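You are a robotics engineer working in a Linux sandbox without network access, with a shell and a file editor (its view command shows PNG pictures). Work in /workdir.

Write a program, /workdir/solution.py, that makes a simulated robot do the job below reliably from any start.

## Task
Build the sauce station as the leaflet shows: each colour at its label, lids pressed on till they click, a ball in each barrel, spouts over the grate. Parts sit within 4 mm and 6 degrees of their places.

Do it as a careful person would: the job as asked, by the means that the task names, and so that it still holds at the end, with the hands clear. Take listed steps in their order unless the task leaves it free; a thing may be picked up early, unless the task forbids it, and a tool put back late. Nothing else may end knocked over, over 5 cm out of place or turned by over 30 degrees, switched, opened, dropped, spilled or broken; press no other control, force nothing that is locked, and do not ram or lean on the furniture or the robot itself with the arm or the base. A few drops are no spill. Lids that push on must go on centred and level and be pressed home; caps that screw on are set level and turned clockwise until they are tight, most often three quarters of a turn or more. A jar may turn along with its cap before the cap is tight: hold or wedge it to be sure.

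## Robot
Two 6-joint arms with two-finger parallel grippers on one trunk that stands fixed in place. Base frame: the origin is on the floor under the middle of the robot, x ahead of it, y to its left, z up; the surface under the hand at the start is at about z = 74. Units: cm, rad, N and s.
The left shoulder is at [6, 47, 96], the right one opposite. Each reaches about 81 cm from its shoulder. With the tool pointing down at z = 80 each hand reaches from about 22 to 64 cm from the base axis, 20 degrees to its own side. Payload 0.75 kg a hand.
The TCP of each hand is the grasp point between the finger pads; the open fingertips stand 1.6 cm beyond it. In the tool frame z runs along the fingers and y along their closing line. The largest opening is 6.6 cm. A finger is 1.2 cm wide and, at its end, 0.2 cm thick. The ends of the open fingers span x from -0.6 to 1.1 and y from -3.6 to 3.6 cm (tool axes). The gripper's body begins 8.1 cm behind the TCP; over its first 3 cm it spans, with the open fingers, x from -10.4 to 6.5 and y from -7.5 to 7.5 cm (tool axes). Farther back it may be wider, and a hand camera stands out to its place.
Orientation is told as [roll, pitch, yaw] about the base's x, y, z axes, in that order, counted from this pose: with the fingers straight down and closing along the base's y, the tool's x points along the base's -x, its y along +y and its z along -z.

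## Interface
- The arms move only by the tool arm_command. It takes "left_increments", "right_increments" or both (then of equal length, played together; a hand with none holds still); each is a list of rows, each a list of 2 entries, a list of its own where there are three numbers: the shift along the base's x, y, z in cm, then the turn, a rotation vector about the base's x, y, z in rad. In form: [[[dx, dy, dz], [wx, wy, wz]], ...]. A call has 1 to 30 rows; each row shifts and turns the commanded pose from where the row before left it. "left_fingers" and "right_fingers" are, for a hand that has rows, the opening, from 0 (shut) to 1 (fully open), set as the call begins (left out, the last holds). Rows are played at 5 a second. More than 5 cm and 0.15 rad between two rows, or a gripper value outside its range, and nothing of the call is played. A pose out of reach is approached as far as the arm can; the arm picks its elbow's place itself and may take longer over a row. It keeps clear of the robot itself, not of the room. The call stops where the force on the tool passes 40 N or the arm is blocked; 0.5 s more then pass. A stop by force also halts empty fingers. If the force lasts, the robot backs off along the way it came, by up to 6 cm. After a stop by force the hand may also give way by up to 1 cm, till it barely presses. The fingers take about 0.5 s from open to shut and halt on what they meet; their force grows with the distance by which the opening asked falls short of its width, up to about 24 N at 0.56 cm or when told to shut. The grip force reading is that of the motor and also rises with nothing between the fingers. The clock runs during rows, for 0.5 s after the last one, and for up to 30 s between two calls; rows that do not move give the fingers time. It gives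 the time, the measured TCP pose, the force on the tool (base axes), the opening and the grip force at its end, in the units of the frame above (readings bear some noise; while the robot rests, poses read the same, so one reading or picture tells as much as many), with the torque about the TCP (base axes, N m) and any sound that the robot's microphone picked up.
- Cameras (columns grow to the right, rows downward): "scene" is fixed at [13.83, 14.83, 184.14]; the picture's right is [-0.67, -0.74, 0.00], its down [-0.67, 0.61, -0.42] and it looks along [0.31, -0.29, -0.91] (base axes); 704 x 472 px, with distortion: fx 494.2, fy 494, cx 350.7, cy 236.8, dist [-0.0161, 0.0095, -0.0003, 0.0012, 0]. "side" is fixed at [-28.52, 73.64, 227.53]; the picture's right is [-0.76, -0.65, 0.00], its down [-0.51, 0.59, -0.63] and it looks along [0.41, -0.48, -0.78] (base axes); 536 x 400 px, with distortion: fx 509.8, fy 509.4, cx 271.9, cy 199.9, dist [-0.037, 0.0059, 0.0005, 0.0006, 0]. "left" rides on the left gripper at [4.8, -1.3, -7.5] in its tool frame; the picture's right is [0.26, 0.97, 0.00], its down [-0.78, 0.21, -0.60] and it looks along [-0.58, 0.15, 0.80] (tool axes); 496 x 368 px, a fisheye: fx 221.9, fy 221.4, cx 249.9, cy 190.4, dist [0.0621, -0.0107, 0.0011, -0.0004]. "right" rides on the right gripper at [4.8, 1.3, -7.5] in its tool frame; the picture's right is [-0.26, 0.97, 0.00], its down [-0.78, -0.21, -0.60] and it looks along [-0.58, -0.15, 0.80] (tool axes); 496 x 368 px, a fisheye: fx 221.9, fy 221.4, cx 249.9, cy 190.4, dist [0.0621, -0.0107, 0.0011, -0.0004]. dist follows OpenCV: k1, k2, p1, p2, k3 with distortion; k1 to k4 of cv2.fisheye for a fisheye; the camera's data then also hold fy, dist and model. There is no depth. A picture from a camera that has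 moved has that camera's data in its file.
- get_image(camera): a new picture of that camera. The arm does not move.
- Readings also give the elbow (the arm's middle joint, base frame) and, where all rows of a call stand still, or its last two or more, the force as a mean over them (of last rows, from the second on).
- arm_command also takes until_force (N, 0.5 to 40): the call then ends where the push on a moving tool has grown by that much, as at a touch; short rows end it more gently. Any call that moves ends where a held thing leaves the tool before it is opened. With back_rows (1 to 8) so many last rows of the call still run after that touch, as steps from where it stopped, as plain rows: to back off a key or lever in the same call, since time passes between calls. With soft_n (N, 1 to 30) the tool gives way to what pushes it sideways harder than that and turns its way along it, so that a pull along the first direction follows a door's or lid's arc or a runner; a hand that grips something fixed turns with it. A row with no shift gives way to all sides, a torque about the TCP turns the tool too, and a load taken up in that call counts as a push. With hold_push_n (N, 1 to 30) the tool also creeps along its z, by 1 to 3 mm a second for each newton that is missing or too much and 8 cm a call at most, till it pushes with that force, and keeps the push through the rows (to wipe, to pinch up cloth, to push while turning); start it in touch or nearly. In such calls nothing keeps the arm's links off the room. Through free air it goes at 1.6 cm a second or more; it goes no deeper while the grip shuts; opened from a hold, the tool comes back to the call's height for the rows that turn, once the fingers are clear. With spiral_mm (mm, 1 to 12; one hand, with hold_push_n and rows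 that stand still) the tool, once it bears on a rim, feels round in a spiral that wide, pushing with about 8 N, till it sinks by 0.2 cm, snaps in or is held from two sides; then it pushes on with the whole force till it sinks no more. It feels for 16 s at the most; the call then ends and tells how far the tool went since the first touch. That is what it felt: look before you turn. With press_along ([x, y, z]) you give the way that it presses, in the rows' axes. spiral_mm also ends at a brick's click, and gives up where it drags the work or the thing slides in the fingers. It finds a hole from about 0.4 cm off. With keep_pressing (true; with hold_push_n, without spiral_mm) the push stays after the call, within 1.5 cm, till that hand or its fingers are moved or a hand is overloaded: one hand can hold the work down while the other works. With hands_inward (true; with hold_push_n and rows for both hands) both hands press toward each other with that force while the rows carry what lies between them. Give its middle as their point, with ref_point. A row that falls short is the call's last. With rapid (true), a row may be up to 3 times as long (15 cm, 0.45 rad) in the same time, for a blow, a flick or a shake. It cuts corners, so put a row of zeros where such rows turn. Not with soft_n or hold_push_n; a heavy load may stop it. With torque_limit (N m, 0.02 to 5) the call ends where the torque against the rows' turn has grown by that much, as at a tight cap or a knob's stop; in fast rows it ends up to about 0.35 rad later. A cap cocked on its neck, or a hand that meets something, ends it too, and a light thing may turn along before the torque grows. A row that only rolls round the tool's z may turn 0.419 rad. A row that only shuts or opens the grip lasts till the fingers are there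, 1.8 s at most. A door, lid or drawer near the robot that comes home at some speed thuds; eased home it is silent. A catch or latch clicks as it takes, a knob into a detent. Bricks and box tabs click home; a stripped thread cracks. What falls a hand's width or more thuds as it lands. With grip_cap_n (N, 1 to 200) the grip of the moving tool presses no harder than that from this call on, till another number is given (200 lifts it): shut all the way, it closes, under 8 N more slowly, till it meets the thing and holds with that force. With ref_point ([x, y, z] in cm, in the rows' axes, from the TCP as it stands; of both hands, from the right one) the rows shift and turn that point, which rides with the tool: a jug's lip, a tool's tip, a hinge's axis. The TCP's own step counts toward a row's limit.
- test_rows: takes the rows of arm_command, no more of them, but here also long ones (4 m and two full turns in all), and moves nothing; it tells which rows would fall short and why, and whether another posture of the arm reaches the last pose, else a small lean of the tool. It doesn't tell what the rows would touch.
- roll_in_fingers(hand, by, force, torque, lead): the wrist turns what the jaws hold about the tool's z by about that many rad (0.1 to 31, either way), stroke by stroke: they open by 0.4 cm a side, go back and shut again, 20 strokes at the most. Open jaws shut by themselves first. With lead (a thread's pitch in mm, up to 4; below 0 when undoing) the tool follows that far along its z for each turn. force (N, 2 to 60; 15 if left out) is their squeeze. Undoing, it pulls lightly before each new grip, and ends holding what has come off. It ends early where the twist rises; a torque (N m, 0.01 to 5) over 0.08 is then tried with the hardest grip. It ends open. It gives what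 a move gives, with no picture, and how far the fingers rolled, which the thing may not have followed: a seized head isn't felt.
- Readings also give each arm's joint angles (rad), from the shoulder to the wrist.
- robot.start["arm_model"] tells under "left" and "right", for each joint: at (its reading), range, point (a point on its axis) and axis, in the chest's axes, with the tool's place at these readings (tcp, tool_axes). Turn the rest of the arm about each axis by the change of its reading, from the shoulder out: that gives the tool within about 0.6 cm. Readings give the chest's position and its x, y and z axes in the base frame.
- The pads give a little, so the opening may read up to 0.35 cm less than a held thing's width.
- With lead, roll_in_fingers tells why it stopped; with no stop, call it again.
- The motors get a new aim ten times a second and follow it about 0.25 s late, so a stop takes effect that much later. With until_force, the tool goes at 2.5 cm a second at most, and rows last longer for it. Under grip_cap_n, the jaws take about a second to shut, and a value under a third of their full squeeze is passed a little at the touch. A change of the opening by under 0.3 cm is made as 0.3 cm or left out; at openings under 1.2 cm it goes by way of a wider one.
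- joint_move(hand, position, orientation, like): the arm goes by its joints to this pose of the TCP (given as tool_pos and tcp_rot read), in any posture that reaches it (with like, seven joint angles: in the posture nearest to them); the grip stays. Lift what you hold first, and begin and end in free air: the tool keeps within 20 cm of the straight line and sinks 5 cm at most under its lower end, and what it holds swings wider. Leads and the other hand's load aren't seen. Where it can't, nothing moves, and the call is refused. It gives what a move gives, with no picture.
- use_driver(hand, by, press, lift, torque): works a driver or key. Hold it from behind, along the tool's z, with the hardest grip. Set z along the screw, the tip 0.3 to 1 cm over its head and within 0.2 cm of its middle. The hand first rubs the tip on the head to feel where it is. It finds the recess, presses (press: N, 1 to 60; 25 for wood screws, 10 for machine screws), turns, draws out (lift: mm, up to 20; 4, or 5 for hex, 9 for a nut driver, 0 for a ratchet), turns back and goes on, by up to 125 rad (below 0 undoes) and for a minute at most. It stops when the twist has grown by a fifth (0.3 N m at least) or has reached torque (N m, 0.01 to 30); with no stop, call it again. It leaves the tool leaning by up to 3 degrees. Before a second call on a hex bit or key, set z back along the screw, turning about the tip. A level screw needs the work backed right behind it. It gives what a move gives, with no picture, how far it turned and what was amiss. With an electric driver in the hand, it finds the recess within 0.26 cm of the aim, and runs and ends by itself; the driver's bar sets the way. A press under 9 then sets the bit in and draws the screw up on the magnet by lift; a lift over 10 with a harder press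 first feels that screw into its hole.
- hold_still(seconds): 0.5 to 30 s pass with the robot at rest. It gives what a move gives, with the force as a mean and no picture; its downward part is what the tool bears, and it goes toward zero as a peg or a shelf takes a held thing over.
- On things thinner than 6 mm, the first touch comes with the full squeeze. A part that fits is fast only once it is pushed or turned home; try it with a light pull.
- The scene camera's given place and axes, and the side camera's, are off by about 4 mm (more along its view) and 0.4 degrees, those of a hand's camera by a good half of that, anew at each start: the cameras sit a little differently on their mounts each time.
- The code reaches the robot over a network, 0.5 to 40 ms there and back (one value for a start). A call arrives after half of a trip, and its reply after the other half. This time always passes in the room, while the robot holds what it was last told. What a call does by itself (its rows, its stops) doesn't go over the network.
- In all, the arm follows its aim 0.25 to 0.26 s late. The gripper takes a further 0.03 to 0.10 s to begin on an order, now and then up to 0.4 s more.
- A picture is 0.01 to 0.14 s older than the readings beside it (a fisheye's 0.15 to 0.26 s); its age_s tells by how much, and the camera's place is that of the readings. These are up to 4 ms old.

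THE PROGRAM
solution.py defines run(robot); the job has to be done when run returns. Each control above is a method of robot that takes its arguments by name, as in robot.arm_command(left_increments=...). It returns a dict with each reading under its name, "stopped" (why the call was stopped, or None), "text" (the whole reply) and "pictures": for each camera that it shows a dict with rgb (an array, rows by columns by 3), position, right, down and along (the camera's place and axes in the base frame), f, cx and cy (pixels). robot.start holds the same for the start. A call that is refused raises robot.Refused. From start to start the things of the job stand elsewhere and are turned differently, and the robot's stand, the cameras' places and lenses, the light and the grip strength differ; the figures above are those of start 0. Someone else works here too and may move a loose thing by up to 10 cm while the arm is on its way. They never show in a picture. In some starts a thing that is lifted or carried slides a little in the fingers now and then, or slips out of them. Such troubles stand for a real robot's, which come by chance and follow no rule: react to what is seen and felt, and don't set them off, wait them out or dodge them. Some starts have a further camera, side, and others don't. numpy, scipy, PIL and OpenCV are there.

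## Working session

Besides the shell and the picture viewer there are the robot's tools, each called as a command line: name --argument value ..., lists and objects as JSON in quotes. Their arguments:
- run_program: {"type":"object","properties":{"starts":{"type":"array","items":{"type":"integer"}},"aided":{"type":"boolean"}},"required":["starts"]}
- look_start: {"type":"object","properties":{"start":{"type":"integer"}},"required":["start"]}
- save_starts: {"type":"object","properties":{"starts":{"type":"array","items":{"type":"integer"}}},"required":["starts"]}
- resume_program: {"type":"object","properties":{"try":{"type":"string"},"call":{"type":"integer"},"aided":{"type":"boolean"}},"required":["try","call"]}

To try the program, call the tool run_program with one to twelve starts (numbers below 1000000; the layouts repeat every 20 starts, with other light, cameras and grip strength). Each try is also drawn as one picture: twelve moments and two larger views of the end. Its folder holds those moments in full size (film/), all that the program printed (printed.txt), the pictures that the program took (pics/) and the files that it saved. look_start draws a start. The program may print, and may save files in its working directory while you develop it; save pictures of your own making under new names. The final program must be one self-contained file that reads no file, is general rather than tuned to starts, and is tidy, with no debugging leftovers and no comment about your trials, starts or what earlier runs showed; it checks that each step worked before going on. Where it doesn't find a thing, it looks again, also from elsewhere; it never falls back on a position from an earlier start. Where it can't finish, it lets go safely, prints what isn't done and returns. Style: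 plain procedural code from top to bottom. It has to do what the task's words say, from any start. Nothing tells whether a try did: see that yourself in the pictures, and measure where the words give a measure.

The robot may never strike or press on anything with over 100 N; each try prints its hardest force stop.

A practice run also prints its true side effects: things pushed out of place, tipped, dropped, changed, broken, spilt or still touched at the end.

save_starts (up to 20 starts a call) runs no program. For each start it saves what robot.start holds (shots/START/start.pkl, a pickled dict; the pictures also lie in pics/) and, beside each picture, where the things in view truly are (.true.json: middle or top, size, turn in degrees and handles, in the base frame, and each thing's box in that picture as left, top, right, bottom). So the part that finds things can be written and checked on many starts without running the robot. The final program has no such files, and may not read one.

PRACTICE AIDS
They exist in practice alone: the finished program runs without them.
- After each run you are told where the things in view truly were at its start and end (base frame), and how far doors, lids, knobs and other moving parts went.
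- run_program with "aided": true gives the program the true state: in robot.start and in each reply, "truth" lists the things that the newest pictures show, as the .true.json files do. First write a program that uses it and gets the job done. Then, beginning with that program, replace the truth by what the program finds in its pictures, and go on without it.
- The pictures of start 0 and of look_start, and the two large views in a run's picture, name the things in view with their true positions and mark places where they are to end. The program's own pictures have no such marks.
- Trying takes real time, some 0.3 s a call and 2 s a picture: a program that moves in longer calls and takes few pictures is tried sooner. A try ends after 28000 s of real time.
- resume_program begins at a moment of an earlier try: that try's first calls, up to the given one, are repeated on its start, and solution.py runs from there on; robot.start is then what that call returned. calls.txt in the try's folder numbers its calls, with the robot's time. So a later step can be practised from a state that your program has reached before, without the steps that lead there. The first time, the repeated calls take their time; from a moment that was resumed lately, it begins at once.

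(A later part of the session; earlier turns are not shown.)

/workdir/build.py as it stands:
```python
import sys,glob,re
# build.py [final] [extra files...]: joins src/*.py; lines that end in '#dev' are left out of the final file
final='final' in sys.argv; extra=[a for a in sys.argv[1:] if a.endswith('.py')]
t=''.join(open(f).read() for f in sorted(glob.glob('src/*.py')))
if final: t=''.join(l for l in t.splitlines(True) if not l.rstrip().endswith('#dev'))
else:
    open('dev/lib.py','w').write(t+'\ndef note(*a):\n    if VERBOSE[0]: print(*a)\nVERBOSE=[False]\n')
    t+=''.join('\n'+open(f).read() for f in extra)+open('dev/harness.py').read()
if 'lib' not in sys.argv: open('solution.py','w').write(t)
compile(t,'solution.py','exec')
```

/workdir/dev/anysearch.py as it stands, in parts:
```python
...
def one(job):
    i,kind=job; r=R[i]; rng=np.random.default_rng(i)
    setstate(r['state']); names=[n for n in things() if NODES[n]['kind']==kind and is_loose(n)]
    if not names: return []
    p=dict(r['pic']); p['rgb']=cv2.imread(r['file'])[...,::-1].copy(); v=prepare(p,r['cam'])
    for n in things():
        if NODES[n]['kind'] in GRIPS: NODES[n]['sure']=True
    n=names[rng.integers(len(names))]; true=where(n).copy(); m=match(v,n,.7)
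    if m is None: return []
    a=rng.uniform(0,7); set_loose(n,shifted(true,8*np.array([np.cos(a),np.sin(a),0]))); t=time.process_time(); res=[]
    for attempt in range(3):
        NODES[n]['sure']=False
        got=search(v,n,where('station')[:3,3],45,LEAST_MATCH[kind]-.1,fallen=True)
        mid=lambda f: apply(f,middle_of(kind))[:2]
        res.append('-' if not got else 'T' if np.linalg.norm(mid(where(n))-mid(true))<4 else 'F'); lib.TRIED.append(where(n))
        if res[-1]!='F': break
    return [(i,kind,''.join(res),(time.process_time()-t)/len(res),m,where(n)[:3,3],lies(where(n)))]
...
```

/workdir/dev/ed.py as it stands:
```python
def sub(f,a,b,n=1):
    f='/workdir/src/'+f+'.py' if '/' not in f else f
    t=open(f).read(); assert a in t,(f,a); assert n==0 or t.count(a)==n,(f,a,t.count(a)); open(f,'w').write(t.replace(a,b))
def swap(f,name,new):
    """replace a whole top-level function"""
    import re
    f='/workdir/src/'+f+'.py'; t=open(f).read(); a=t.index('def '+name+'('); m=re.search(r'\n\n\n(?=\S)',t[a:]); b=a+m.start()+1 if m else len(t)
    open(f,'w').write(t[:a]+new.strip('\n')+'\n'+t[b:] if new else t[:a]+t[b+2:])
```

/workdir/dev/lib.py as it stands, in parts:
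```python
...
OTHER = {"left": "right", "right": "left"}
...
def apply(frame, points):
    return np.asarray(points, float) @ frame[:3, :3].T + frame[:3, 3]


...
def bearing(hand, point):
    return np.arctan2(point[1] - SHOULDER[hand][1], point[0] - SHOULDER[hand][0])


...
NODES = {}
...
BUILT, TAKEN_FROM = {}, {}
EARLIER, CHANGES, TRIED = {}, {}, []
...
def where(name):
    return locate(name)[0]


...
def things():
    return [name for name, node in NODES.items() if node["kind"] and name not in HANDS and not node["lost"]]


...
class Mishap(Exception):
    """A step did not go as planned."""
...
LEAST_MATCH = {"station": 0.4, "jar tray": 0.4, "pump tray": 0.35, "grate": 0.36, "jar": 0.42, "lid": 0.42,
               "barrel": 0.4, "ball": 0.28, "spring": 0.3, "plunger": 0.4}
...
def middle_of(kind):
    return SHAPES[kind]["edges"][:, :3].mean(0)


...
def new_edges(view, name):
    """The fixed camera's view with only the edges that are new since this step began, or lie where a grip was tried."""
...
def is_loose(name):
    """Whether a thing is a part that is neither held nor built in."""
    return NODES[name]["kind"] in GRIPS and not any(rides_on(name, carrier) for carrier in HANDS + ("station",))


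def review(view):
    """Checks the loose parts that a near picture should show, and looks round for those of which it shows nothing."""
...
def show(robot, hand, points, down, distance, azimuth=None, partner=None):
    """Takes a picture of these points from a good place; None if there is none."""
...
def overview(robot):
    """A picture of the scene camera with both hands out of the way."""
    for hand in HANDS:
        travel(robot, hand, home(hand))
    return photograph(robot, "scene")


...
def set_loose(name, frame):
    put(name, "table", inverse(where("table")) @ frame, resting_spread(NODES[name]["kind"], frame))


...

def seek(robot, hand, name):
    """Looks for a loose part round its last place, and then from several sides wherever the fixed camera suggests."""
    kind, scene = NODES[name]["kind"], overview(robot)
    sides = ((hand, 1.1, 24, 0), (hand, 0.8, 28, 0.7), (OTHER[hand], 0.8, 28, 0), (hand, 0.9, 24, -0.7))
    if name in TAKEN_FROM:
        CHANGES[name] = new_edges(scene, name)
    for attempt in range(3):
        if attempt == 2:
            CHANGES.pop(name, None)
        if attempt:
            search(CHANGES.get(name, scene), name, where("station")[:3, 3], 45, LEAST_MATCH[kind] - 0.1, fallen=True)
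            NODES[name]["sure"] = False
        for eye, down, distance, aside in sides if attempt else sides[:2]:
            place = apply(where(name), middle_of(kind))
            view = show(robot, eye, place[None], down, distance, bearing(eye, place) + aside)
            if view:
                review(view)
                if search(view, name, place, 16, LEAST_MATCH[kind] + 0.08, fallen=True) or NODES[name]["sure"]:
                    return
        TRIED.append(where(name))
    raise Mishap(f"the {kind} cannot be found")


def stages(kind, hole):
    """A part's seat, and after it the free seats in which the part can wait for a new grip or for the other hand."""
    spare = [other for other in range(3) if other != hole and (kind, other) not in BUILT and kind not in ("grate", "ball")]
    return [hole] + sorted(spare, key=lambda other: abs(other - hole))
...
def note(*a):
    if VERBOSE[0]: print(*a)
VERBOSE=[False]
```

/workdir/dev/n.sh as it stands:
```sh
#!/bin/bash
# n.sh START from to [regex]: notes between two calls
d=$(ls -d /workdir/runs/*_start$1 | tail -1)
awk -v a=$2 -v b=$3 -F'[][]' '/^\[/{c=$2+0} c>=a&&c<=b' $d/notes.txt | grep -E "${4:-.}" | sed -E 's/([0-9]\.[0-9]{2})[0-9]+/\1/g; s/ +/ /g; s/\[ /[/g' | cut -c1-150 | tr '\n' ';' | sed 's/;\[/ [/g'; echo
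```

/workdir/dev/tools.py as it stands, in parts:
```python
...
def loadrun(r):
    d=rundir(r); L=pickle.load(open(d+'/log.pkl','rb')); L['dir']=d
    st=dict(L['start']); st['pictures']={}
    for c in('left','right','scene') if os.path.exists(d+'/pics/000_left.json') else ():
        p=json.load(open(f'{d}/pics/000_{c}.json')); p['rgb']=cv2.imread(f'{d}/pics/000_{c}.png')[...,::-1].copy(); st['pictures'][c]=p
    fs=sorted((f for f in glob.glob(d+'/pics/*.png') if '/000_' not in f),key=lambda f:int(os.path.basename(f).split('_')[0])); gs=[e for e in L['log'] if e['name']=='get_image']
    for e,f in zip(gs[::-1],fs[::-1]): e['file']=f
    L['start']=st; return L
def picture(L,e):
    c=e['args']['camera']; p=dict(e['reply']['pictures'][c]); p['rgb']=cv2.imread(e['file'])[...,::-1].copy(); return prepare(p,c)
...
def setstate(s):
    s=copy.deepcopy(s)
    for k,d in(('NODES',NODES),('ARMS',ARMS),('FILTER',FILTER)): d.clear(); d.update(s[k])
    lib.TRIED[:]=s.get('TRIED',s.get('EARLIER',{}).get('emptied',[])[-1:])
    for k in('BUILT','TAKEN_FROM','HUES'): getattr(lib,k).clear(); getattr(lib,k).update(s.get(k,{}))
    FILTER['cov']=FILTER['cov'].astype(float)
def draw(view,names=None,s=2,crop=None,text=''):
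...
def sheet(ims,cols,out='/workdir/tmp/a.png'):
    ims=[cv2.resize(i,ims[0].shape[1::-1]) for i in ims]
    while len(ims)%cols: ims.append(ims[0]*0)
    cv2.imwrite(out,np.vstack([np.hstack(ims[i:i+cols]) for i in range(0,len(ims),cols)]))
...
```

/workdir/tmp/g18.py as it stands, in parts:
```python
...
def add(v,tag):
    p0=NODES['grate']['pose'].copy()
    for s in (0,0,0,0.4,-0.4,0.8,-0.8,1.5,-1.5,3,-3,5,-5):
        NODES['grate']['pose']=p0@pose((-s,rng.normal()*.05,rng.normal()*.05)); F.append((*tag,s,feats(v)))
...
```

```bash
cd /workdir && pkill -f anysearch; sleep 1; export OMP_NUM_THREADS=1 OPENBLAS_NUM_THREADS=1; (for k in ball jar lid spring grate barrel plunger; do ./py dev/anysearch.py 18 $k; done > tmp/any.txt 2>&1; echo done >> tmp/any.txt) ; cat tmp/any.txt
```

```text
ball {'T': 18, 'FT': 1} cpu [0.7 0.8] match at true [0.06 0.37]
jar {'FT': 3, 'T': 9, 'FFF': 7, 'FFT': 1} cpu [2.1 2.7] match at true [0.52 0.59]
(308, 'jar', 'FFF', 2.3292738109999997, 0.5248323082923889, array([ 84.  , -28.94,  76.62]), np.True_)
(629, 'jar', 'FFF', 2.2419606176666664, 0.5110490322113037, array([ 73.01, -21.05,  76.69]), np.True_)
(830, 'jar', 'FFF', 2.182841024333334, 0.5984197854995728, array([ 72.63, -40.05,  76.65]), np.True_)
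(933, 'jar', 'FFF', 1.8120155696666664, 0.5267282128334045, array([ 7.09, 17.08, 76.66]), np.True_)
(980, 'jar', 'FFF', 1.6657636576666661, 0.6756526827812195, array([ 29.87, -18.73,  76.56]), np.True_)
(1077, 'jar', 'FFF', 2.1841774553333337, 0.5449401140213013, array([27.11, 19.86, 76.56]), np.True_)
(1105, 'jar', 'FFF', 2.056835935, 0.5594564080238342, array([ 27.71, -24.58,  76.69]), np.True_)
lid {'FFT': 2, 'T': 14, 'FFF': 4} cpu [0.8 1.1] match at true [0.61 0.73]
(188, 'lid', 'FFF', 0.8067737679999999, 0.6096003651618958, array([43.25, -0.1 , 80.41]), np.False_)
(308, 'lid', 'FFF', 0.8259419416666667, 0.6395078301429749, array([54.67, -1.05, 80.39]), np.False_)
(352, 'lid', 'FFF', 0.800052537333333, 0.6551001667976379, array([ 43.86, -10.01,  80.41]), np.False_)
(958, 'lid', 'FFF', 0.8464617473333332, 0.642693817615509, array([39.25,  4.97, 80.5 ]), np.False_)
spring {'FFF': 12, '-': 5, 'F-': 1} cpu [3.8 4.9] match at true [0.22 0.33]
(97, 'spring', 'FFF', 3.6287894646666667, 0.30321720242500305, array([ 65.26, -19.98,  75.56]), np.True_)
(135, 'spring', '-', 3.7196435139999995, 0.31139132380485535, array([ 29.41, -24.24,  74.28]), np.False_)
(178, 'spring', 'F-', 3.9137579115, 0.2203810214996338, array([34.33, -6.58, 77.5 ]), np.True_)
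(222, 'spring', 'FFF', 3.4983204906666665, 0.21501365303993225, array([16.61,  5.59, 75.67]), np.True_)
(277, 'spring', 'FFF', 2.9920378730000006, 0.4083521068096161, array([30.11, -3.58, 75.6 ]), np.True_)
(337, 'spring', 'FFF', 3.4279792196666663, 0.32715633511543274, array([48.46, -9.62, 77.87]), np.True_)
(378, 'spring', 'FFF', 3.4848325903333346, 0.27491021156311035, array([ 34.55, -10.56,  77.59]), np.True_)
(457, 'spring', '-', 3.5067502389999987, 0.2556227445602417, array([ 44.1 , -28.26,  74.27]), np.False_)
(523, 'spring', 'FFF', 3.4632256113333333, 0.32988113164901733, array([33.12, -5.96, 77.7 ]), np.True_)
(585, 'spring', 'FFF', 3.7743590156666684, 0.3335801362991333, array([ 37.01, -11.77,  77.37]), np.True_)
(654, 'spring', '-', 4.889311200000002, 0.5564049482345581, array([ 44.05, -19.33,  74.22]), np.False_)
(724, 'spring', 'FFF', 3.777390851, 0.368662565946579, array([21.77, -9.77, 75.59]), np.True_)
(787, 'spring', 'FFF', 4.105380530666667, 0.30040499567985535, array([30.85,  2.8 , 75.53]), np.True_)
(855, 'spring', '-', 3.900625141000006, 0.5882147550582886, array([ 41.53, -30.58,  74.23]), np.False_)
(907, 'spring', 'FFF', 4.768940155, 0.3333733379840851, array([16.32,  4.37, 75.49]), np.True_)
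(959, 'spring', 'FFF', 3.8500239773333362, 0.4032820165157318, array([24.38,  6.33, 75.64]), np.True_)
(1010, 'spring', 'FFF', 4.314182686666669, 0.21755452454090118, array([44.85, -8.58, 77.75]), np.True_)
(1071, 'spring', '-', 4.664555229999991, 0.3476780354976654, array([ 45.41, -38.88,  74.21]), np.False_)
grate {'T': 14, '-': 5} cpu [2.1 2.8] match at true [0.74 0.88]
(216, 'grate', '-', 1.995480096, 0.8981536030769348, array([ 56.67, -46.33,  74.35]), np.False_)
(374, 'grate', '-', 2.009461986999999, 0.8670634031295776, array([ 49.07, -47.41,  74.32]), np.False_)
(599, 'grate', '-', 1.8915134379999987, 0.7085055112838745, array([ 44.63, -53.25,  74.39]), np.False_)
(724, 'grate', '-', 2.2438289129999998, 0.9799140095710754, array([ 54.24, -40.2 ,  74.48]), np.False_)
(957, 'grate', '-', 2.043884594999998, 0.7896069884300232, array([ 36.49, -43.58,  74.43]), np.False_)
barrel {'FFF': 17, 'T': 2} cpu [3.  4.3] match at true [0.41 0.67]
(97, 'barrel', 'FFF', 3.0081067833333335, 0.8271380662918091, array([16.22, -0.73, 75.22]), np.True_)
(135, 'barrel', 'FFF', 3.2651491559999997, 0.736913800239563, array([16.06, 12.1 , 75.09]), np.True_)
(188, 'barrel', 'FFF', 3.0936120480000002, 0.525420069694519, array([18.37, 14.55, 75.08]), np.True_)
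(223, 'barrel', 'FFF', 3.128492942333333, 0.004833324812352657, array([ 17.61, -33.24,  75.2 ]), np.True_)
(301, 'barrel', 'FFF', 3.7956007480000005, 0.7050098180770874, array([ 29.37, -35.43,  75.02]), np.True_)
(352, 'barrel', 'FFF', 3.0793569520000013, 0.7017256021499634, array([ 72.52, -30.63,  75.03]), np.True_)
(386, 'barrel', 'FFF', 2.999017923999999, 0.47552308440208435, array([18.83, 12.09, 75.19]), np.True_)
(464, 'barrel', 'FFF', 2.8338033186666665, 0.739972710609436, array([72.15, -9.16, 74.98]), np.True_)
(527, 'barrel', 'FFF', 2.930704283333334, 0.6127727627754211, array([15.51, 10.37, 75.  ]), np.True_)
(599, 'barrel', 'FFF', 2.5305715410000005, 0.4848092794418335, array([18.92,  6.78, 75.09]), np.True_)
(730, 'barrel', 'FFF', 2.8551560476666658, 0.666496753692627, array([ 69.61, -24.78,  75.15]), np.True_)
(793, 'barrel', 'FFF', 2.805376426333332, 0.6586570143699646, array([28.41, 11.78, 75.1 ]), np.True_)
(895, 'barrel', 'FFF', 2.8232095903333345, 0.7500790357589722, array([16.12, -1.32, 75.11]), np.True_)
(957, 'barrel', 'FFF', 3.0180729133333344, 0.6187826991081238, array([ 70.98, -27.72,  75.16]), np.True_)
(1001, 'barrel', 'FFF', 2.8643768763333335, 0.5300488471984863, array([28.8 ,  6.49, 75.  ]), np.True_)
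(1049, 'barrel', 'FFF', 3.3345096833333323, 0.7279855012893677, array([15.3 ,  5.71, 74.99]), np.True_)
(1105, 'barrel', 'FFF', 3.347963874333331, 0.4516158998012543, array([ 18.05, -27.55,  74.9 ]), np.True_)
plunger {'T': 7, 'FFF': 11, 'FFT': 1} cpu [6.8 8.4] match at true [0.5  0.65]
(182, 'plunger', 'FFF', 5.6454472586666675, 0.5558078289031982, array([26.67,  4.99, 74.6 ]), np.True_)
(233, 'plunger', 'FFF', 5.830512027333334, 0.06187751144170761, array([ 84.68, -15.88,  74.68]), np.True_)
(291, 'plunger', 'FFF', 4.596833999333334, 0.6469436287879944, array([18.8 , -3.75, 73.89]), np.False_)
(351, 'plunger', 'FFF', 6.808110565000001, 0.5512799620628357, array([ 24.7 , -29.6 ,  75.19]), np.True_)
(393, 'plunger', 'FFF', 7.230875288999999, 0.5851563215255737, array([ 84.1, -13.3,  74.6]), np.True_)
(585, 'plunger', 'FFF', 6.079211860666668, 0.5851600766181946, array([ 20.48, -38.97,  74.39]), np.True_)
(716, 'plunger', 'FFF', 8.394262707000001, 0.7369123101234436, array([ 83.77, -27.01,  75.14]), np.True_)
(778, 'plunger', 'FFF', 8.212546752333333, 0.6191142797470093, array([ 79.71, -28.22,  74.47]), np.True_)
(903, 'plunger', 'FFF', 6.103531128, 0.6559369564056396, array([ 72.81, -17.9 ,  74.84]), np.True_)
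(957, 'plunger', 'FFF', 6.9005394120000005, 0.5642441511154175, array([18.67,  5.29, 74.03]), np.False_)
(1105, 'plunger', 'FFF', 7.675895324000005, 0.607489287853241, array([ 26.96, -29.43,  74.26]), np.True_)
done
```

```bash
cd /workdir && sed -e "s/got=search(v,n,where('station')\[:3,3\],45,LEAST_MATCH\[kind\]-.1,fallen=True)/got=search(v,n,last,16,LEAST_MATCH[kind]-.1)/; s/t=time.process_time(); res=\[\]/t=time.process_time(); res=[]; last=where(n)[:3,3].copy()/" dev/anysearch.py > dev/nearsearch.py; export OMP_NUM_THREADS=1 OPENBLAS_NUM_THREADS=1; time (for k in ball jar lid spring grate barrel plunger; do ./py dev/nearsearch.py 30 $k; done 2>&1 | cut -c1-150)
```

```text
ball {'T': 35} cpu [0.3 0.3] match at true [0.1  0.36]
jar {'T': 39} cpu [0.5 0.5] match at true [0.52 0.61]
lid {'T': 40} cpu [0.3 0.4] match at true [0.57 0.75]
spring {'T': 29, 'FFF': 1, '-': 1, 'FT': 1} cpu [0.7 0.7] match at true [0.19 0.3 ]
(236, 'spring', 'FFF', 0.6558700506666667, 0.645882785320282, array([ 40.06, -26.11,  74.41]), np.False_)
(599, 'spring', '-', 0.6569872879999998, 0.19529443979263306, array([ 33.94, -47.26,  74.34]), np.False_)
grate {'T': 30, '-': 7} cpu [0.6 0.7] match at true [0.74 0.89]
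(351, 'grate', '-', 0.5680750200000002, 0.7893456220626831, array([ 42.15, -54.94,  74.37]), np.False_)
(485, 'grate', '-', 0.5885136640000006, 0.8439592123031616, array([ 41.92, -56.02,  74.36]), np.False_)
(577, 'grate', '-', 0.5986810090000008, 0.7980697154998779, array([ 49.37, -58.35,  74.36]), np.False_)
(599, 'grate', '-', 0.5602238509999999, 0.7085055112838745, array([ 44.63, -53.25,  74.39]), np.False_)
(724, 'grate', '-', 0.5990722759999993, 0.9799140095710754, array([ 54.24, -40.2 ,  74.48]), np.False_)
(957, 'grate', '-', 0.5950397579999986, 0.7896069884300232, array([ 36.49, -43.58,  74.43]), np.False_)
(979, 'grate', '-', 0.5572826049999993, 0.7058204412460327, array([ 37.22, -39.68,  74.37]), np.False_)
barrel {'T': 29, '-': 3, 'F-': 1} cpu [0.5 0.5] match at true [0.57 0.66]
(327, 'barrel', '-', 0.48864884399999964, 0.5698563456535339, array([ 46.24, -23.7 ,  74.38]), np.False_)
(801, 'barrel', '-', 0.5100311, 0.6646475791931152, array([ 43.99, -23.53,  74.28]), np.False_)
(980, 'barrel', '-', 0.48937568899999917, 0.621591329574585, array([ 32.56, -18.34,  74.33]), np.False_)
(1071, 'barrel', 'F-', 0.4961883865000001, 0.68299400806427, array([ 53.2 , -40.3 ,  74.24]), np.False_)
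plunger {'T': 26, 'FFF': 3, '-': 1, 'F-': 1} cpu [0.6 0.6] match at true [0.52 0.61]
(119, 'plunger', 'FFF', 0.5400018486666666, 0.7403823733329773, array([ 65.63, -38.12,  74.04]), np.False_)
(233, 'plunger', 'FFF', 0.546197397, 0.06187751144170761, array([ 69.61, -40.17,  74.04]), np.False_)
(619, 'plunger', '-', 0.5643001070000002, 0.5297424793243408, array([ 44.09, -31.96,  74.21]), np.False_)
(859, 'plunger', 'FFF', 0.5578652829999999, 0.6749772429466248, array([ 83.97, -25.61,  73.86]), np.False_)
(981, 'plunger', 'F-', 0.5617482865000003, 0.5183509588241577, array([ 58.1 , -44.82,  73.86]), np.False_)
real	1m16.071s
user	2m20.528s
sys	0m3.452s
```

```bash
cd /workdir && ./py - <<'E'
from ed import *
swap('i_job','seek','''
def seek(robot, hand, name):
    """Looks for a loose part round its last place, and then from several sides wherever the fixed camera suggests."""
    kind, scene, last = NODES[name]["kind"], overview(robot), where(name)
    sides = ((hand, 1.1, 24, 0), (hand, 0.8, 28, 0.7), (OTHER[hand], 0.8, 28, 0), (hand, 0.9, 24, -0.7))
    if name in TAKEN_FROM:
        CHANGES[name] = new_edges(scene, name)
    for attempt in range(3):
        if attempt == 2:
            CHANGES.pop(name, None)
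        if attempt == 1 and name not in TAKEN_FROM:
            search(scene, name, last[:3, 3], 16, LEAST_MATCH[kind] - 0.1)
        elif attempt:
            search(CHANGES.get(name, scene), name, where("station")[:3, 3], 45, LEAST_MATCH[kind] - 0.1, fallen=True)
        NODES[name]["sure"] = False
        for eye, down, distance, aside in sides if attempt else sides[:2]:
            place = apply(where(name), middle_of(kind))
            view = show(robot, eye, place[None], down, distance, bearing(eye, place) + aside)
            if view:
                review(view)
                if search(view, name, place, 16, LEAST_MATCH[kind] + 0.08, fallen=True) or NODES[name]["sure"]:
                    return
        TRIED.append(where(name))
    set_loose(name, last)
    raise Mishap(f"the {kind} cannot be found")
''')
E
git diff --stat 2>/dev/null | tail -1; grep -n "seek(" src/*.py; cat dev/x_hem.py
cat > dev/x_astray.py <<'E'
# the last part of each kind is believed at its neighbour's empty place, and hand cameras find it only after the scene camera has
_assemble, _search, _BLIND = assemble, search, set()
def assemble(robot, usual, kind, hole, colour):
    loose = [n for n in things() if NODES[n]["kind"] == kind and is_loose(n)]
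    if len(loose) == 1 and kind != "grate":
        n = loose[0]
        others = [TAKEN_FROM[m] for m in TAKEN_FROM if NODES[m]["kind"] == kind]
        wrong = min(others, key=lambda f: np.linalg.norm((f - where(n))[:3, 3]))
        note("ASTRAY", n, where(n)[:3, 3], wrong[:3, 3]); set_loose(n, wrong); NODES[n]["sure"] = True; _BLIND.add(n)
    _assemble(robot, usual, kind, hole, colour)
def search(view, name, centre, reach, needed, fallen=False):
    if name in _BLIND and view["camera"] != "scene camera":
        return False
    _BLIND.discard(name)
    return _search(view, name, centre, reach, needed, fallen)
E
python build.py dev/x_astray.py
```

```text
src/i_job.py:73:def seek(robot, hand, name):
src/i_job.py:413:    seek(robot, hand, name)
src/i_job.py:529:                        seek(robot, usual, name)
src/i_job.py:532:                seek(robot, usual, name)
STEPS = STEPS[:1]
_labels = read_labels
def read_labels(robot):
    out = _labels(robot)
    rng = np.random.default_rng(int(robot.start["pictures"]["scene"]["rgb"].sum()))
    d, along, lengthwise = rng.uniform(1.3, 3.0), rng.uniform(-1.2, 1.2), rng.choice([-2.0, 0, 0])
    hand = "right"; travel(robot, "left", home("left")); g = where("grate")
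    turn = tool_turn(np.pi / 2, 0.5)
    hold = pose((along, -GRATE_Y - 1.3, 1.05) - turn @ PRESS_TIP, turn)
    travel(robot, hand, raised(hand, posture(hand, g @ hold), 12), FULL_WIDTH); look(robot, hand); play(robot, hand, [], 0, rest=4)
    g = where("grate"); glide(robot, hand, g @ hold, 0.6)
    glide(robot, hand, shifted(g @ hold, (d + 1.2) * g[:3, 1]), 0.3, free=False)
    glide(robot, hand, g @ hold, 0.6); rise(robot, hand, 13)
    print("shoved", round(d, 1), round(along, 1))
    return out
```

run_program --starts '[339,340,342,345]'

```text
start 339: the program ran to its end; ended at 553 s after 286 calls; force stops 0; side effects: none; picture: runs/037_start339/film.png
truly, at the start (base frame, cm): sauce station middle [55.5, -3.9, 77.3], turned -44.0 degrees; brown sauce jar middle [58.8, 17.5, 79.4], turned -90.0 degrees; pump barrel middle [47.7, -25.0, 80.4], turned -87.0 degrees; valve ball middle [39.8, 33.2, 75.2], turned -90.0 degrees; pump spring middle [40.2, -25.9, 76.6], turned -87.0 degrees; brown plunger middle [59.0, -37.6, 79.1], turned -87.0 degrees; yellow sauce jar middle [58.8, 34.9, 79.4], turned -90.0 degrees; pump barrel middle [48.0, -31.6, 80.4], turned -87.0 degrees; valve ball middle [39.8, 26.2, 75.2], turned -90.0 degrees; pump spring middle [40.6, -32.3, 76.6], turned -87.0 degrees; yellow plunger middle [58.3, -24.4, 79.1], turned -87.0 degrees; red sauce jar middle [58.8, 26.2, 79.4], turned -90.0 degrees; pump barrel middle [48.4, -38.2, 80.4], turned -87.0 degrees; valve ball middle [39.8, 19.2, 75.2], turned -90.0 degrees; pump spring middle [40.9, -38.6, 76.6], turned -87.0 degrees; red plunger middle [58.6, -31.0, 79.1], turned -87.0 degrees
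truly, at the end (base frame, cm): sauce station middle [46.8, -5.1, 77.3], turned -4.0 degrees; brown sauce jar middle [58.8, 17.5, 79.4], turned -90.0 degrees; pump barrel middle [47.6, -24.6, 80.4], turned -87.0 degrees; valve ball middle [39.8, 33.2, 75.2], turned -90.0 degrees; pump spring middle [40.1, -25.4, 76.6], turned -87.0 degrees; brown plunger middle [58.9, -37.2, 79.0], turned -87.0 degrees; yellow sauce jar middle [47.2, -2.0, 80.2], turned -154.0 degrees; pump barrel middle [47.9, -31.1, 80.4], turned -87.0 degrees; valve ball middle [39.8, 26.2, 75.2], turned -90.0 degrees; pump spring middle [40.5, -31.7, 76.6], turned -87.0 degrees; yellow plunger middle [58.1, -24.0, 79.0], turned -87.0 degrees; red sauce jar middle [55.7, -2.7, 80.2], turned -78.0 degrees; pump barrel middle [48.3, -37.7, 80.4], turned -87.0 degrees; valve ball middle [39.8, 19.2, 75.2], turned -90.0 degrees; pump spring middle [40.8, -38.1, 76.6], turned -87.0 degrees; red plunger middle [58.5, -30.6, 79.0], turned -85.0 degrees
mishap 102 grate the grate does not go in
mishap 180 jar 1 the jar has only got as far as a nearer seat
mishap 246 jar 2 the jar is not where it was
mishap 261 jar 2 the jar is not where it was
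mishap 263 jar 2 there is no brown jar left
mishap 265 jar 2 there is no brown jar left
mishap 267 jar 2 there is no brown jar left
mishap 269 jar 2 there is no brown jar left
mishap 271 jar 2 there is no brown jar left
mishap 273 jar 2 there is no brown jar left
mishap 275 jar 2 there is no brown jar left
mishap 277 jar 2 there is no brown jar left
mishap 279 jar 2 there is no brown jar left
mishap 281 jar 2 there is no brown jar left
Stopped because there is no brown jar left. Steps not done: jar, lid, barrel, ball, spring, plunger.
calls 286 real 311 cpu 38

start 340: the program ran to its end; ended at 1742 s after 876 calls; force stops 0; side effects: none; picture: runs/037_start340/film.png
truly, at the start (base frame, cm): sauce station middle [50.4, -8.9, 77.3], turned -95.0 degrees; brown sauce jar middle [59.7, 12.4, 79.4], turned -93.0 degrees; pump barrel middle [44.5, -30.9, 80.4], turned -87.0 degrees; valve ball middle [41.5, 29.1, 75.2], turned -93.0 degrees; pump spring middle [37.0, -31.8, 76.6], turned -87.0 degrees; brown plunger middle [55.8, -43.6, 79.1], turned -87.0 degrees; yellow sauce jar middle [60.6, 29.8, 79.4], turned -93.0 degrees; pump barrel middle [44.8, -37.5, 80.4], turned -87.0 degrees; valve ball middle [41.2, 22.1, 75.2], turned -93.0 degrees; pump spring middle [37.4, -38.2, 76.6], turned -87.0 degrees; yellow plunger middle [55.1, -30.4, 79.1], turned -87.0 degrees; red sauce jar middle [60.1, 21.1, 79.4], turned -93.0 degrees; pump barrel middle [45.1, -44.1, 80.4], turned -87.0 degrees; valve ball middle [40.8, 15.1, 75.2], turned -93.0 degrees; pump spring middle [37.7, -44.5, 76.6], turned -87.0 degrees; red plunger middle [55.4, -37.0, 79.1], turned -87.0 degrees
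truly, at the end (base frame, cm): sauce station middle [40.1, -5.9, 77.3], turned -90.0 degrees; brown sauce jar middle [43.4, 2.7, 80.2], turned -114.0 degrees; pump barrel middle [43.3, -5.9, 82.4], turned -60.0 degrees; pump spring middle [43.4, 2.7, 89.0], turned -118.0 degrees; brown plunger middle [40.4, 2.7, 88.5], turned -90.0 degrees; yellow sauce jar middle [43.3, -6.0, 80.2], turned -136.0 degrees; pump barrel middle [43.4, 2.6, 82.5], turned -83.0 degrees; pump spring middle [43.2, -5.9, 88.9], turned -58.0 degrees; yellow plunger middle [40.2, -5.9, 88.4], turned -90.0 degrees; red sauce jar middle [43.2, -14.5, 80.2], turned -150.0 degrees; pump barrel middle [43.2, -14.6, 82.4], turned -44.0 degrees; pump spring middle [43.2, -14.6, 88.8], turned -53.0 degrees; red plunger middle [40.1, -14.5, 88.3], turned -90.0 degrees; drip grate middle [35.4, -5.9, 76.1], turned 90.0 degrees; brown pump lid middle [43.3, 2.7, 85.5], turned 77.0 degrees; yellow pump lid middle [43.3, -6.0, 85.4], turned 99.0 degrees
mishap 161 jar 2 the jar is not where it was
mishap 286 lid 1 the lid is not where it was
mishap 302 lid 1 the lid is not where it was
mishap 426 barrel 2 the barrel is not where it was
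mishap 536 ball 0 the ball is not where it was
mishap 551 ball 0 the ball is not where it was
mishap 701 spring 2 the spring is not where it was
mishap 806 plunger 1 the plunger is not where it was
The sauce station is built.
calls 876 real 1053 cpu 190

start 342: the program ran to its end; ended at 584 s after 284 calls; force stops 0; side effects: none; picture: runs/037_start342/film.png
truly, at the start (base frame, cm): sauce station middle [54.0, -8.5, 77.3], turned -150.0 degrees; brown sauce jar middle [58.8, 12.5, 79.4], turned -90.0 degrees; pump barrel middle [49.0, -27.3, 80.4], turned -92.0 degrees; valve ball middle [39.8, 28.2, 75.2], turned -90.0 degrees; pump spring middle [41.5, -27.5, 76.6], turned -92.0 degrees; brown plunger middle [59.2, -40.8, 79.1], turned -92.0 degrees; yellow sauce jar middle [58.8, 29.9, 79.4], turned -90.0 degrees; pump barrel middle [48.8, -33.9, 80.4], turned -92.0 degrees; valve ball middle [39.8, 21.2, 75.2], turned -90.0 degrees; pump spring middle [41.3, -33.9, 76.6], turned -92.0 degrees; yellow plunger middle [59.6, -27.7, 79.1], turned -92.0 degrees; red sauce jar middle [58.8, 21.2, 79.4], turned -90.0 degrees; pump barrel middle [48.5, -40.5, 80.4], turned -92.0 degrees; valve ball middle [39.8, 14.2, 75.2], turned -90.0 degrees; pump spring middle [41.1, -40.3, 76.6], turned -92.0 degrees; red plunger middle [59.4, -34.2, 79.1], turned -92.0 degrees
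truly, at the end (base frame, cm): sauce station middle [40.8, -6.7, 77.3], turned -87.0 degrees; brown sauce jar middle [58.8, 12.5, 79.4], turned -90.0 degrees; pump barrel middle [49.2, -27.7, 80.4], turned -92.0 degrees; valve ball middle [39.8, 28.2, 75.2], turned -90.0 degrees; pump spring middle [41.7, -28.0, 76.6], turned -92.0 degrees; brown plunger middle [59.4, -41.1, 79.0], turned -94.0 degrees; yellow sauce jar middle [43.9, -6.6, 80.2], turned -147.0 degrees; pump barrel middle [49.0, -34.3, 80.4], turned -92.0 degrees; valve ball middle [39.8, 21.2, 75.2], turned -90.0 degrees; pump spring middle [41.5, -34.4, 76.6], turned -92.0 degrees; yellow plunger middle [59.8, -28.0, 79.0], turned -93.0 degrees; red sauce jar middle [44.4, -15.1, 80.2], turned -157.0 degrees; pump barrel middle [48.8, -40.9, 80.4], turned -92.0 degrees; valve ball middle [39.8, 14.2, 75.2], turned -90.0 degrees; pump spring middle [41.3, -40.7, 76.6], turned -92.0 degrees; red plunger middle [59.6, -34.6, 79.0], turned -92.0 degrees
mishap 244 jar 2 the jar is not where it was
mishap 259 jar 2 the jar is out of reach
mishap 261 jar 2 there is no brown jar left
mishap 263 jar 2 there is no brown jar left
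mishap 265 jar 2 there is no brown jar left
mishap 267 jar 2 there is no brown jar left
mishap 269 jar 2 there is no brown jar left
mishap 271 jar 2 there is no brown jar left
mishap 273 jar 2 there is no brown jar left
mishap 275 jar 2 there is no brown jar left
mishap 277 jar 2 there is no brown jar left
mishap 279 jar 2 there is no brown jar left
Stopped because there is no brown jar left. Steps not done: jar, lid, barrel, ball, spring, plunger.
calls 284 real 308 cpu 38

start 345: the program ran to its end; ended at 1807 s after 981 calls; force stops 0; side effects: none; picture: runs/037_start345/film.png
truly, at the start (base frame, cm): sauce station middle [57.2, -2.6, 77.3], turned -90.0 degrees; brown sauce jar middle [66.8, 18.2, 79.4], turned -89.0 degrees; pump barrel middle [55.0, -21.5, 80.4], turned -88.0 degrees; valve ball middle [47.5, 33.6, 75.2], turned -89.0 degrees; pump spring middle [47.6, -22.2, 76.6], turned -88.0 degrees; brown plunger middle [66.0, -34.4, 79.1], turned -88.0 degrees; yellow sauce jar middle [66.5, 35.6, 79.4], turned -89.0 degrees; pump barrel middle [55.2, -28.1, 80.4], turned -88.0 degrees; valve ball middle [47.7, 26.6, 75.2], turned -89.0 degrees; pump spring middle [47.7, -28.6, 76.6], turned -88.0 degrees; yellow plunger middle [65.7, -21.2, 79.1], turned -88.0 degrees; red sauce jar middle [66.7, 26.9, 79.4], turned -89.0 degrees; pump barrel middle [55.4, -34.7, 80.4], turned -88.0 degrees; valve ball middle [47.8, 19.6, 75.2], turned -89.0 degrees; pump spring middle [47.9, -35.0, 76.6], turned -88.0 degrees; red plunger middle [65.8, -27.8, 79.1], turned -88.0 degrees
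truly, at the end (base frame, cm): sauce station middle [48.1, -2.7, 77.3], turned -88.0 degrees; brown sauce jar middle [50.9, 6.0, 80.2], turned -97.0 degrees; pump barrel middle [50.9, 5.9, 82.4], turned -25.0 degrees; valve ball middle [51.0, 6.0, 78.4], turned -105.0 degrees; pump spring middle [50.9, 5.8, 88.8], turned -115.0 degrees; brown plunger middle [47.8, 5.7, 88.3], turned -86.0 degrees; yellow sauce jar middle [51.4, -2.6, 80.2], turned -148.0 degrees; pump barrel middle [51.3, -2.6, 82.4], turned -77.0 degrees; valve ball middle [51.2, -2.6, 78.4], turned -105.0 degrees; pump spring middle [51.2, -2.6, 88.9], turned -104.0 degrees; yellow plunger middle [48.2, -2.8, 88.4], turned -88.0 degrees; red sauce jar middle [51.6, -11.3, 80.2], turned -136.0 degrees; pump barrel middle [51.7, -11.3, 82.4], turned -54.0 degrees; valve ball middle [51.7, -11.4, 78.4], turned -128.0 degrees; pump spring middle [51.7, -11.4, 88.9], turned -71.0 degrees; red plunger middle [48.7, -11.4, 88.4], turned -88.0 degrees
mishap 172 jar 2 the jar is not where it was
mishap 316 lid 1 the lid is not where it was
mishap 352 lid 1 the lid does not go in
mishap 393 barrel 2 row 6 (right hand): the held thing left the tool
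mishap 576 ball 0 the ball is not where it was
mishap 640 spring 0 row 8 (right hand): the held thing left the tool
mishap 695 spring 0 the spring does not go in
mishap 781 spring 2 the spring is not where it was
mishap 910 plunger 1 the plunger is not where it was
The sauce station is built.
calls 981 real 1157 cpu 180
```

```bash
cd /workdir && dev/n.sh 339 240 264; echo; dev/n.sh 342 238 262; ./py - <<'E'
from tools import *
for r in (339,342):
    L=loadrun(r); print(r,{k:np.round(v[0],2) for k,v in L['end']['HUES'].items() if 'jar' in k})
    e=[e for e in L['log'] if e['name']=='get_image' and e['call']<240][-1]; print('  before',{k:np.round(v[0],2) for k,v in e['state']['HUES'].items() if 'jar' in k})
E
```

```text
[242] inspect jar 0 left 0.72 [243] inspect jar 0 right 0.65 [243] placed jar 0 [0.07 -0.05 -0.01] 0.17 -150.05 [243] ASTRAY jar 2 [58.84 18.17 74.19] [58.52 36.01 74.11] [243] plan jar 2 left 3.04 20. 0 [246] missing jar 2 0.02 [246] before jar 2 0.02 [246] MISHAP jar 2 the jar is not where it was [254] missing jar 2 -0.02 [256] missing jar 2 0.01 [256] search jar 2 scene camera [0.28 0.04 0. 0. ] [58.37 23.27 74.2 ] [258] missing jar 2 -0.02 [258] search jar 2 left camera [0.17 0.11 0.1 0.08] [55.86 36.82 74.21] [258] search jar 2 left camera [0.51 0.49 0.46 0.43] [59.97 29.87 76.94] [258] plan jar 2 left 5.19 40. 0 [261] before jar 2 0.38 [261] MISHAP jar 2 the jar is not where it was [263] MISHAP jar 2 there is no brown jar left;

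[240] inspect jar 0 left 0.77 [241] inspect jar 0 right 0.67 [241] placed jar 0 [0.02 -0.04 0.01] 0.23 -60.16 [241] ASTRAY jar 2 [58.71 12.34 74.35] [58.68 21. 74.41] [241] plan jar 2 left 3.01 25. 0 [244] missing jar 2 0.01 [244] before jar 2 0.01 [244] MISHAP jar 2 the jar is not where it was [253] missing jar 2 -0.01 [255] missing jar 2 0.02 [255] search jar 2 scene camera [0 0 0 0] [54.84 13.48 74.38] [257] missing jar 2 -0. [257] search jar 2 left camera [0.12 0.11 0.1 0.1 ] [61.44 16.42 74.37] [257] search jar 2 left camera [0.34 0.34 0.31 0.29] [59.99 22.38 77.11] [259] missing jar 2 0.01 [259] search jar 2 left camera [0.16 0.16 0.13 0.1 ] [57.9 18.62 74.37] [259] search jar 2 left camera [0.59 0.58 0.48 0.48] [66.61 17.36 76.72] [259] plan jar 2 left inf 110. 0 [259] plan jar 2 right inf 110. 0 [259] MISHAP jar 2 the jar is out of reach [261] MISHAP jar 2 there is no brown jar left;
339 {'jar 0': array([0.18, 0.26]), 'jar 1': array([0.36, 0.04])}
  before {'jar 0': array([0.18, 0.26]), 'jar 1': array([0.36, 0.04]), 'jar 2': array([0.17, 0.12])}
342 {'jar 0': array([0.16, 0.22]), 'jar 1': array([0.36, 0.04])}
  before {'jar 0': array([0.16, 0.22]), 'jar 1': array([0.36, 0.04]), 'jar 2': array([0.13, 0.1 ])}
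```

```bash
cd /workdir && cat > dev/t13.py <<'E'
from tools import *
lib.VERBOSE[0]=True
L=loadrun(342); gs=[e for e in L['log'] if e['name']=='get_image' and 244<=e['call']<=259]
print([(e['call'],e['args']['camera']) for e in gs]); ims=[]
for e in gs:
    setstate(e['state']); v=picture(L,e); ims.append(draw(v,s=1,text=str(e['call'])))
sheet([cv2.resize(i,(640,450)) for i in ims],3)
e=[e for e in gs if e['args']['camera']=='scene'][0]; setstate(e['state']); v=picture(L,e)
search(v,'jar 2',where('jar 2')[:3,3],16,.32)
e2=[e for e in gs if e['call']==255][0]; setstate(e2['state']); search(v,'jar 2',where('jar 2')[:3,3],16,.32)
E
./py dev/t13.py
```

```text
[(244, 'left'), (250, 'scene'), (253, 'left'), (255, 'left'), (257, 'left'), (259, 'left')]
search jar 2 scene camera [0.59 0.59 0.59 0.59] [58.27 12.08 74.39]
search jar 2 scene camera [0 0 0 0] [54.8  13.49 74.38]
```

View /workdir/tmp/a.png

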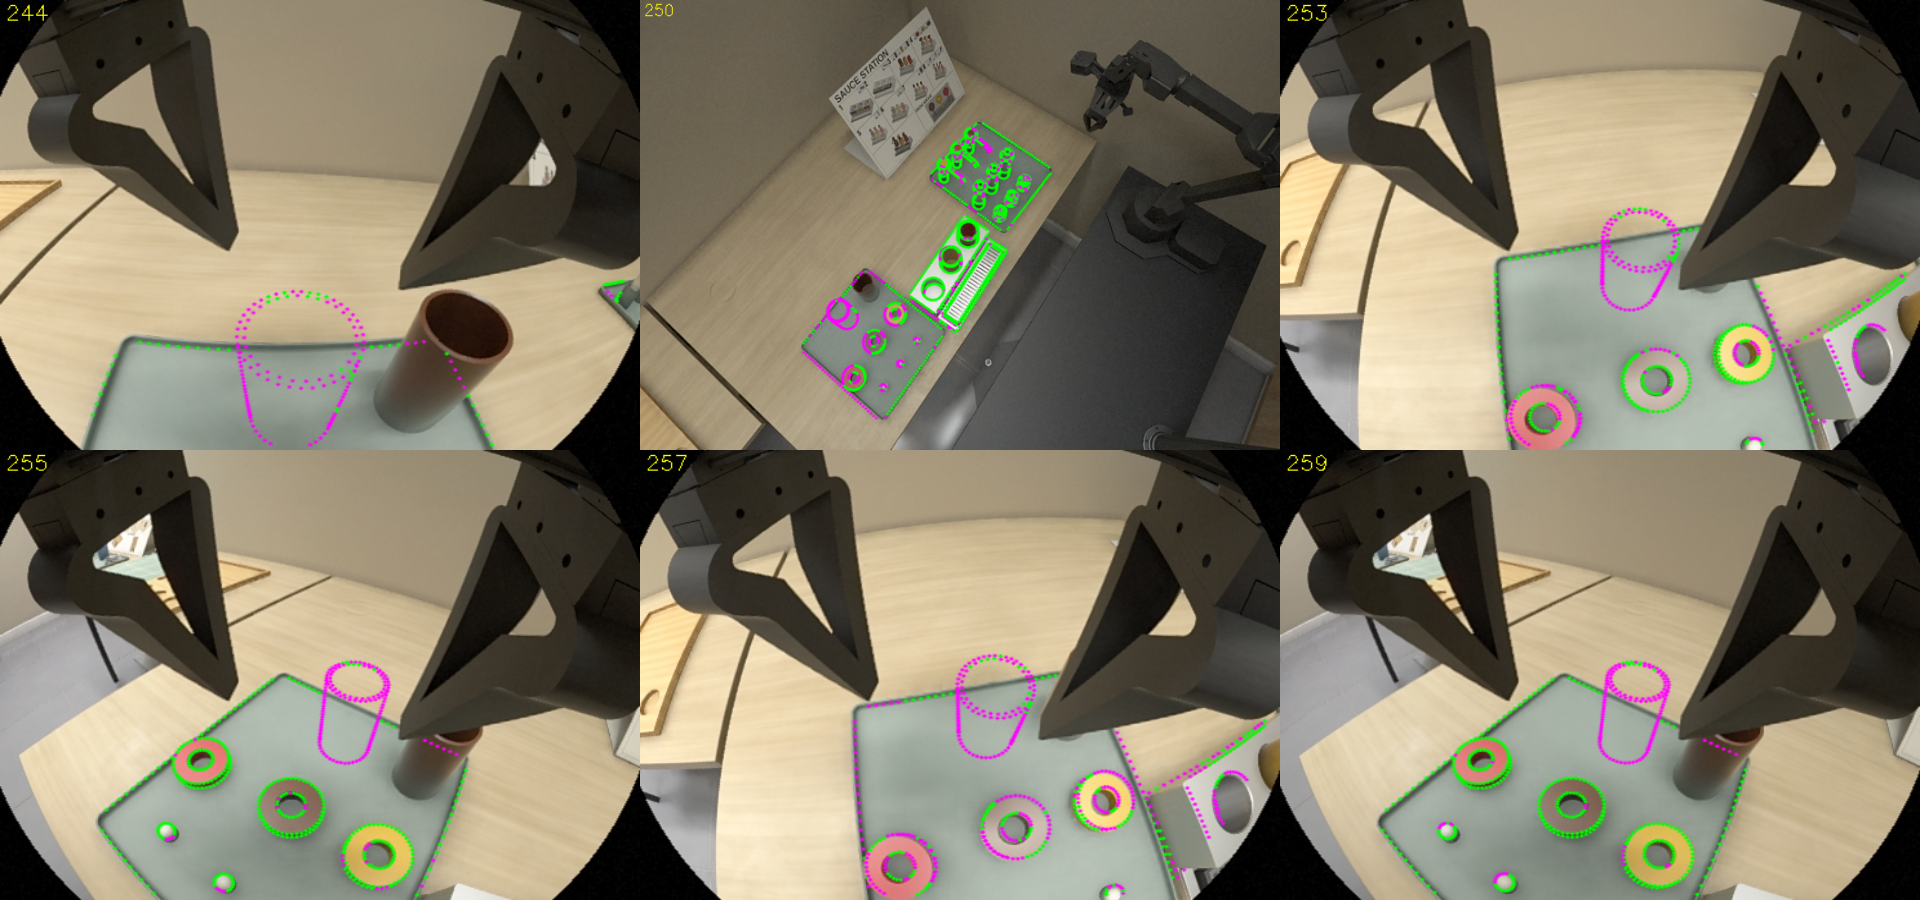

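```bash
cd /workdir && grep -n "labels\|colour" src/*.py dev/x_*.py | grep -v '"""' | cut -c1-190; grep -n "^BUILT\|TAKEN_FROM =\|TRIED" src/c_state.py; sed -n 1,20p src/c_state.py; grep -n "def begin" -A28 src/c_state.py
```

```text
src/f_search.py:428:def by_colour(kind):
src/i_job.py:165:def fetch(robot, usual, name, hole, colour):
src/i_job.py:171:    expect(colour is None or by_colour(kind)[colour] == name, f"the {kind} has another colour")
src/i_job.py:494:def part_for(hand, kind, hole, colour):
src/i_job.py:498:    if colour:
src/i_job.py:499:        expect(is_loose(by_colour(kind)[colour]), f"there is no {colour} {kind} left")
src/i_job.py:500:        return by_colour(kind)[colour]
src/i_job.py:507:def assemble(robot, usual, kind, hole, colour):
src/i_job.py:527:                if name and colour is None and is_loose(name) and not NODES[name]["sure"]:
src/i_job.py:530:            name = part_for(usual, kind, hole, colour)
src/i_job.py:538:                fetch(robot, usual, name, hole, colour)
src/i_job.py:588:def read_labels(robot):
src/i_job.py:595:    expect(sum(f"label {hole}" in HUES for hole in range(3)) >= 2, "the labels cannot be read")
src/i_job.py:596:    return {int(label[-1]): colour for colour, label in by_colour("label").items()}
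src/i_job.py:606:def check_spouts(robot, labels):
src/i_job.py:620:            assemble(robot, "right", "plunger", hole, labels[hole])
src/i_job.py:639:        labels = read_labels(robot)
src/i_job.py:640:        note(labels)  #dev
src/i_job.py:644:                assemble(robot, hand, kind, hole, labels[hole] if kind in ("jar", "lid", "plunger") else None)
src/i_job.py:646:                check_spouts(robot, labels)
dev/x_astray.py:3:def assemble(robot, usual, kind, hole, colour):
dev/x_astray.py:10:    _assemble(robot, usual, kind, hole, colour)
dev/x_hem.py:2:_labels = read_labels
dev/x_hem.py:3:def read_labels(robot):
dev/x_hem.py:4:    out = _labels(robot)
dev/x_relay.py:8:def assemble(robot, usual, kind, hole, colour):
dev/x_relay.py:11:    _as(robot, usual, kind, hole, colour)
10:BUILT, TAKEN_FROM = {}, {}
11:EARLIER, CHANGES, TRIED = {}, {}, []
104:    for store in (NODES, HUES, BUILT, TAKEN_FROM, EARLIER, CHANGES, TRIED):


# ---------------------------------------------------------------- what is known, and how well

NODES = {}
FILTER = {"cov": np.zeros((0, 0))}
ARMS = {}
HUES = {}
HEARD = []
BUILT, TAKEN_FROM = {}, {}
EARLIER, CHANGES, TRIED = {}, {}, []
JOINT_ERROR = np.radians([0.5, 0.6, 0.8, 1.5, 2.0, 4.0])
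HAND_SLACK = np.array([0.08, 0.08, 0.08, 0.005, 0.005, 0.005])


def spread(across, along, lean, yaw):
    """Standard deviations of a pose in its own axes; the angles are given in degrees."""
    return np.array([across, across, along, *np.radians([lean, lean, yaw])])


103:def begin(start):
104-    for store in (NODES, HUES, BUILT, TAKEN_FROM, EARLIER, CHANGES, TRIED):
105-        store.clear()
106-    FILTER["cov"] = np.zeros((0, 0))
107-    for hand in HANDS:
108-        ARMS[hand] = {"lag": LAG_GUESS.copy(), "lag cov": np.array([np.diag(row ** 2) for row in LAG_DOUBT])}
109-    take_readings(start)
110-    put("table", None, flat_pose(0, 0, TABLE_Z), spread(0, 0.2, 0, 0))
111-    put("scene camera", None, camera_pose(start["pictures"]["scene"]), spread(0.55, 1.0, 0.5, 0.5))
112-    for hand in HANDS:
113-        read = pose(start[hand + "_tool_pos"], Rotation.from_euler("xyz", start[hand + "_tcp_rot"]).as_matrix() @ TOOL_DOWN)
114-        put(hand + " joints", None, np.zeros(6), JOINT_ERROR)
115-        put(hand, None, np.eye(4), HAND_SLACK, "fingers")
116-        put(hand + " camera", hand, inverse(read) @ camera_pose(start["pictures"][hand]), spread(0.25, 0.3, 0.3, 0.3))
```

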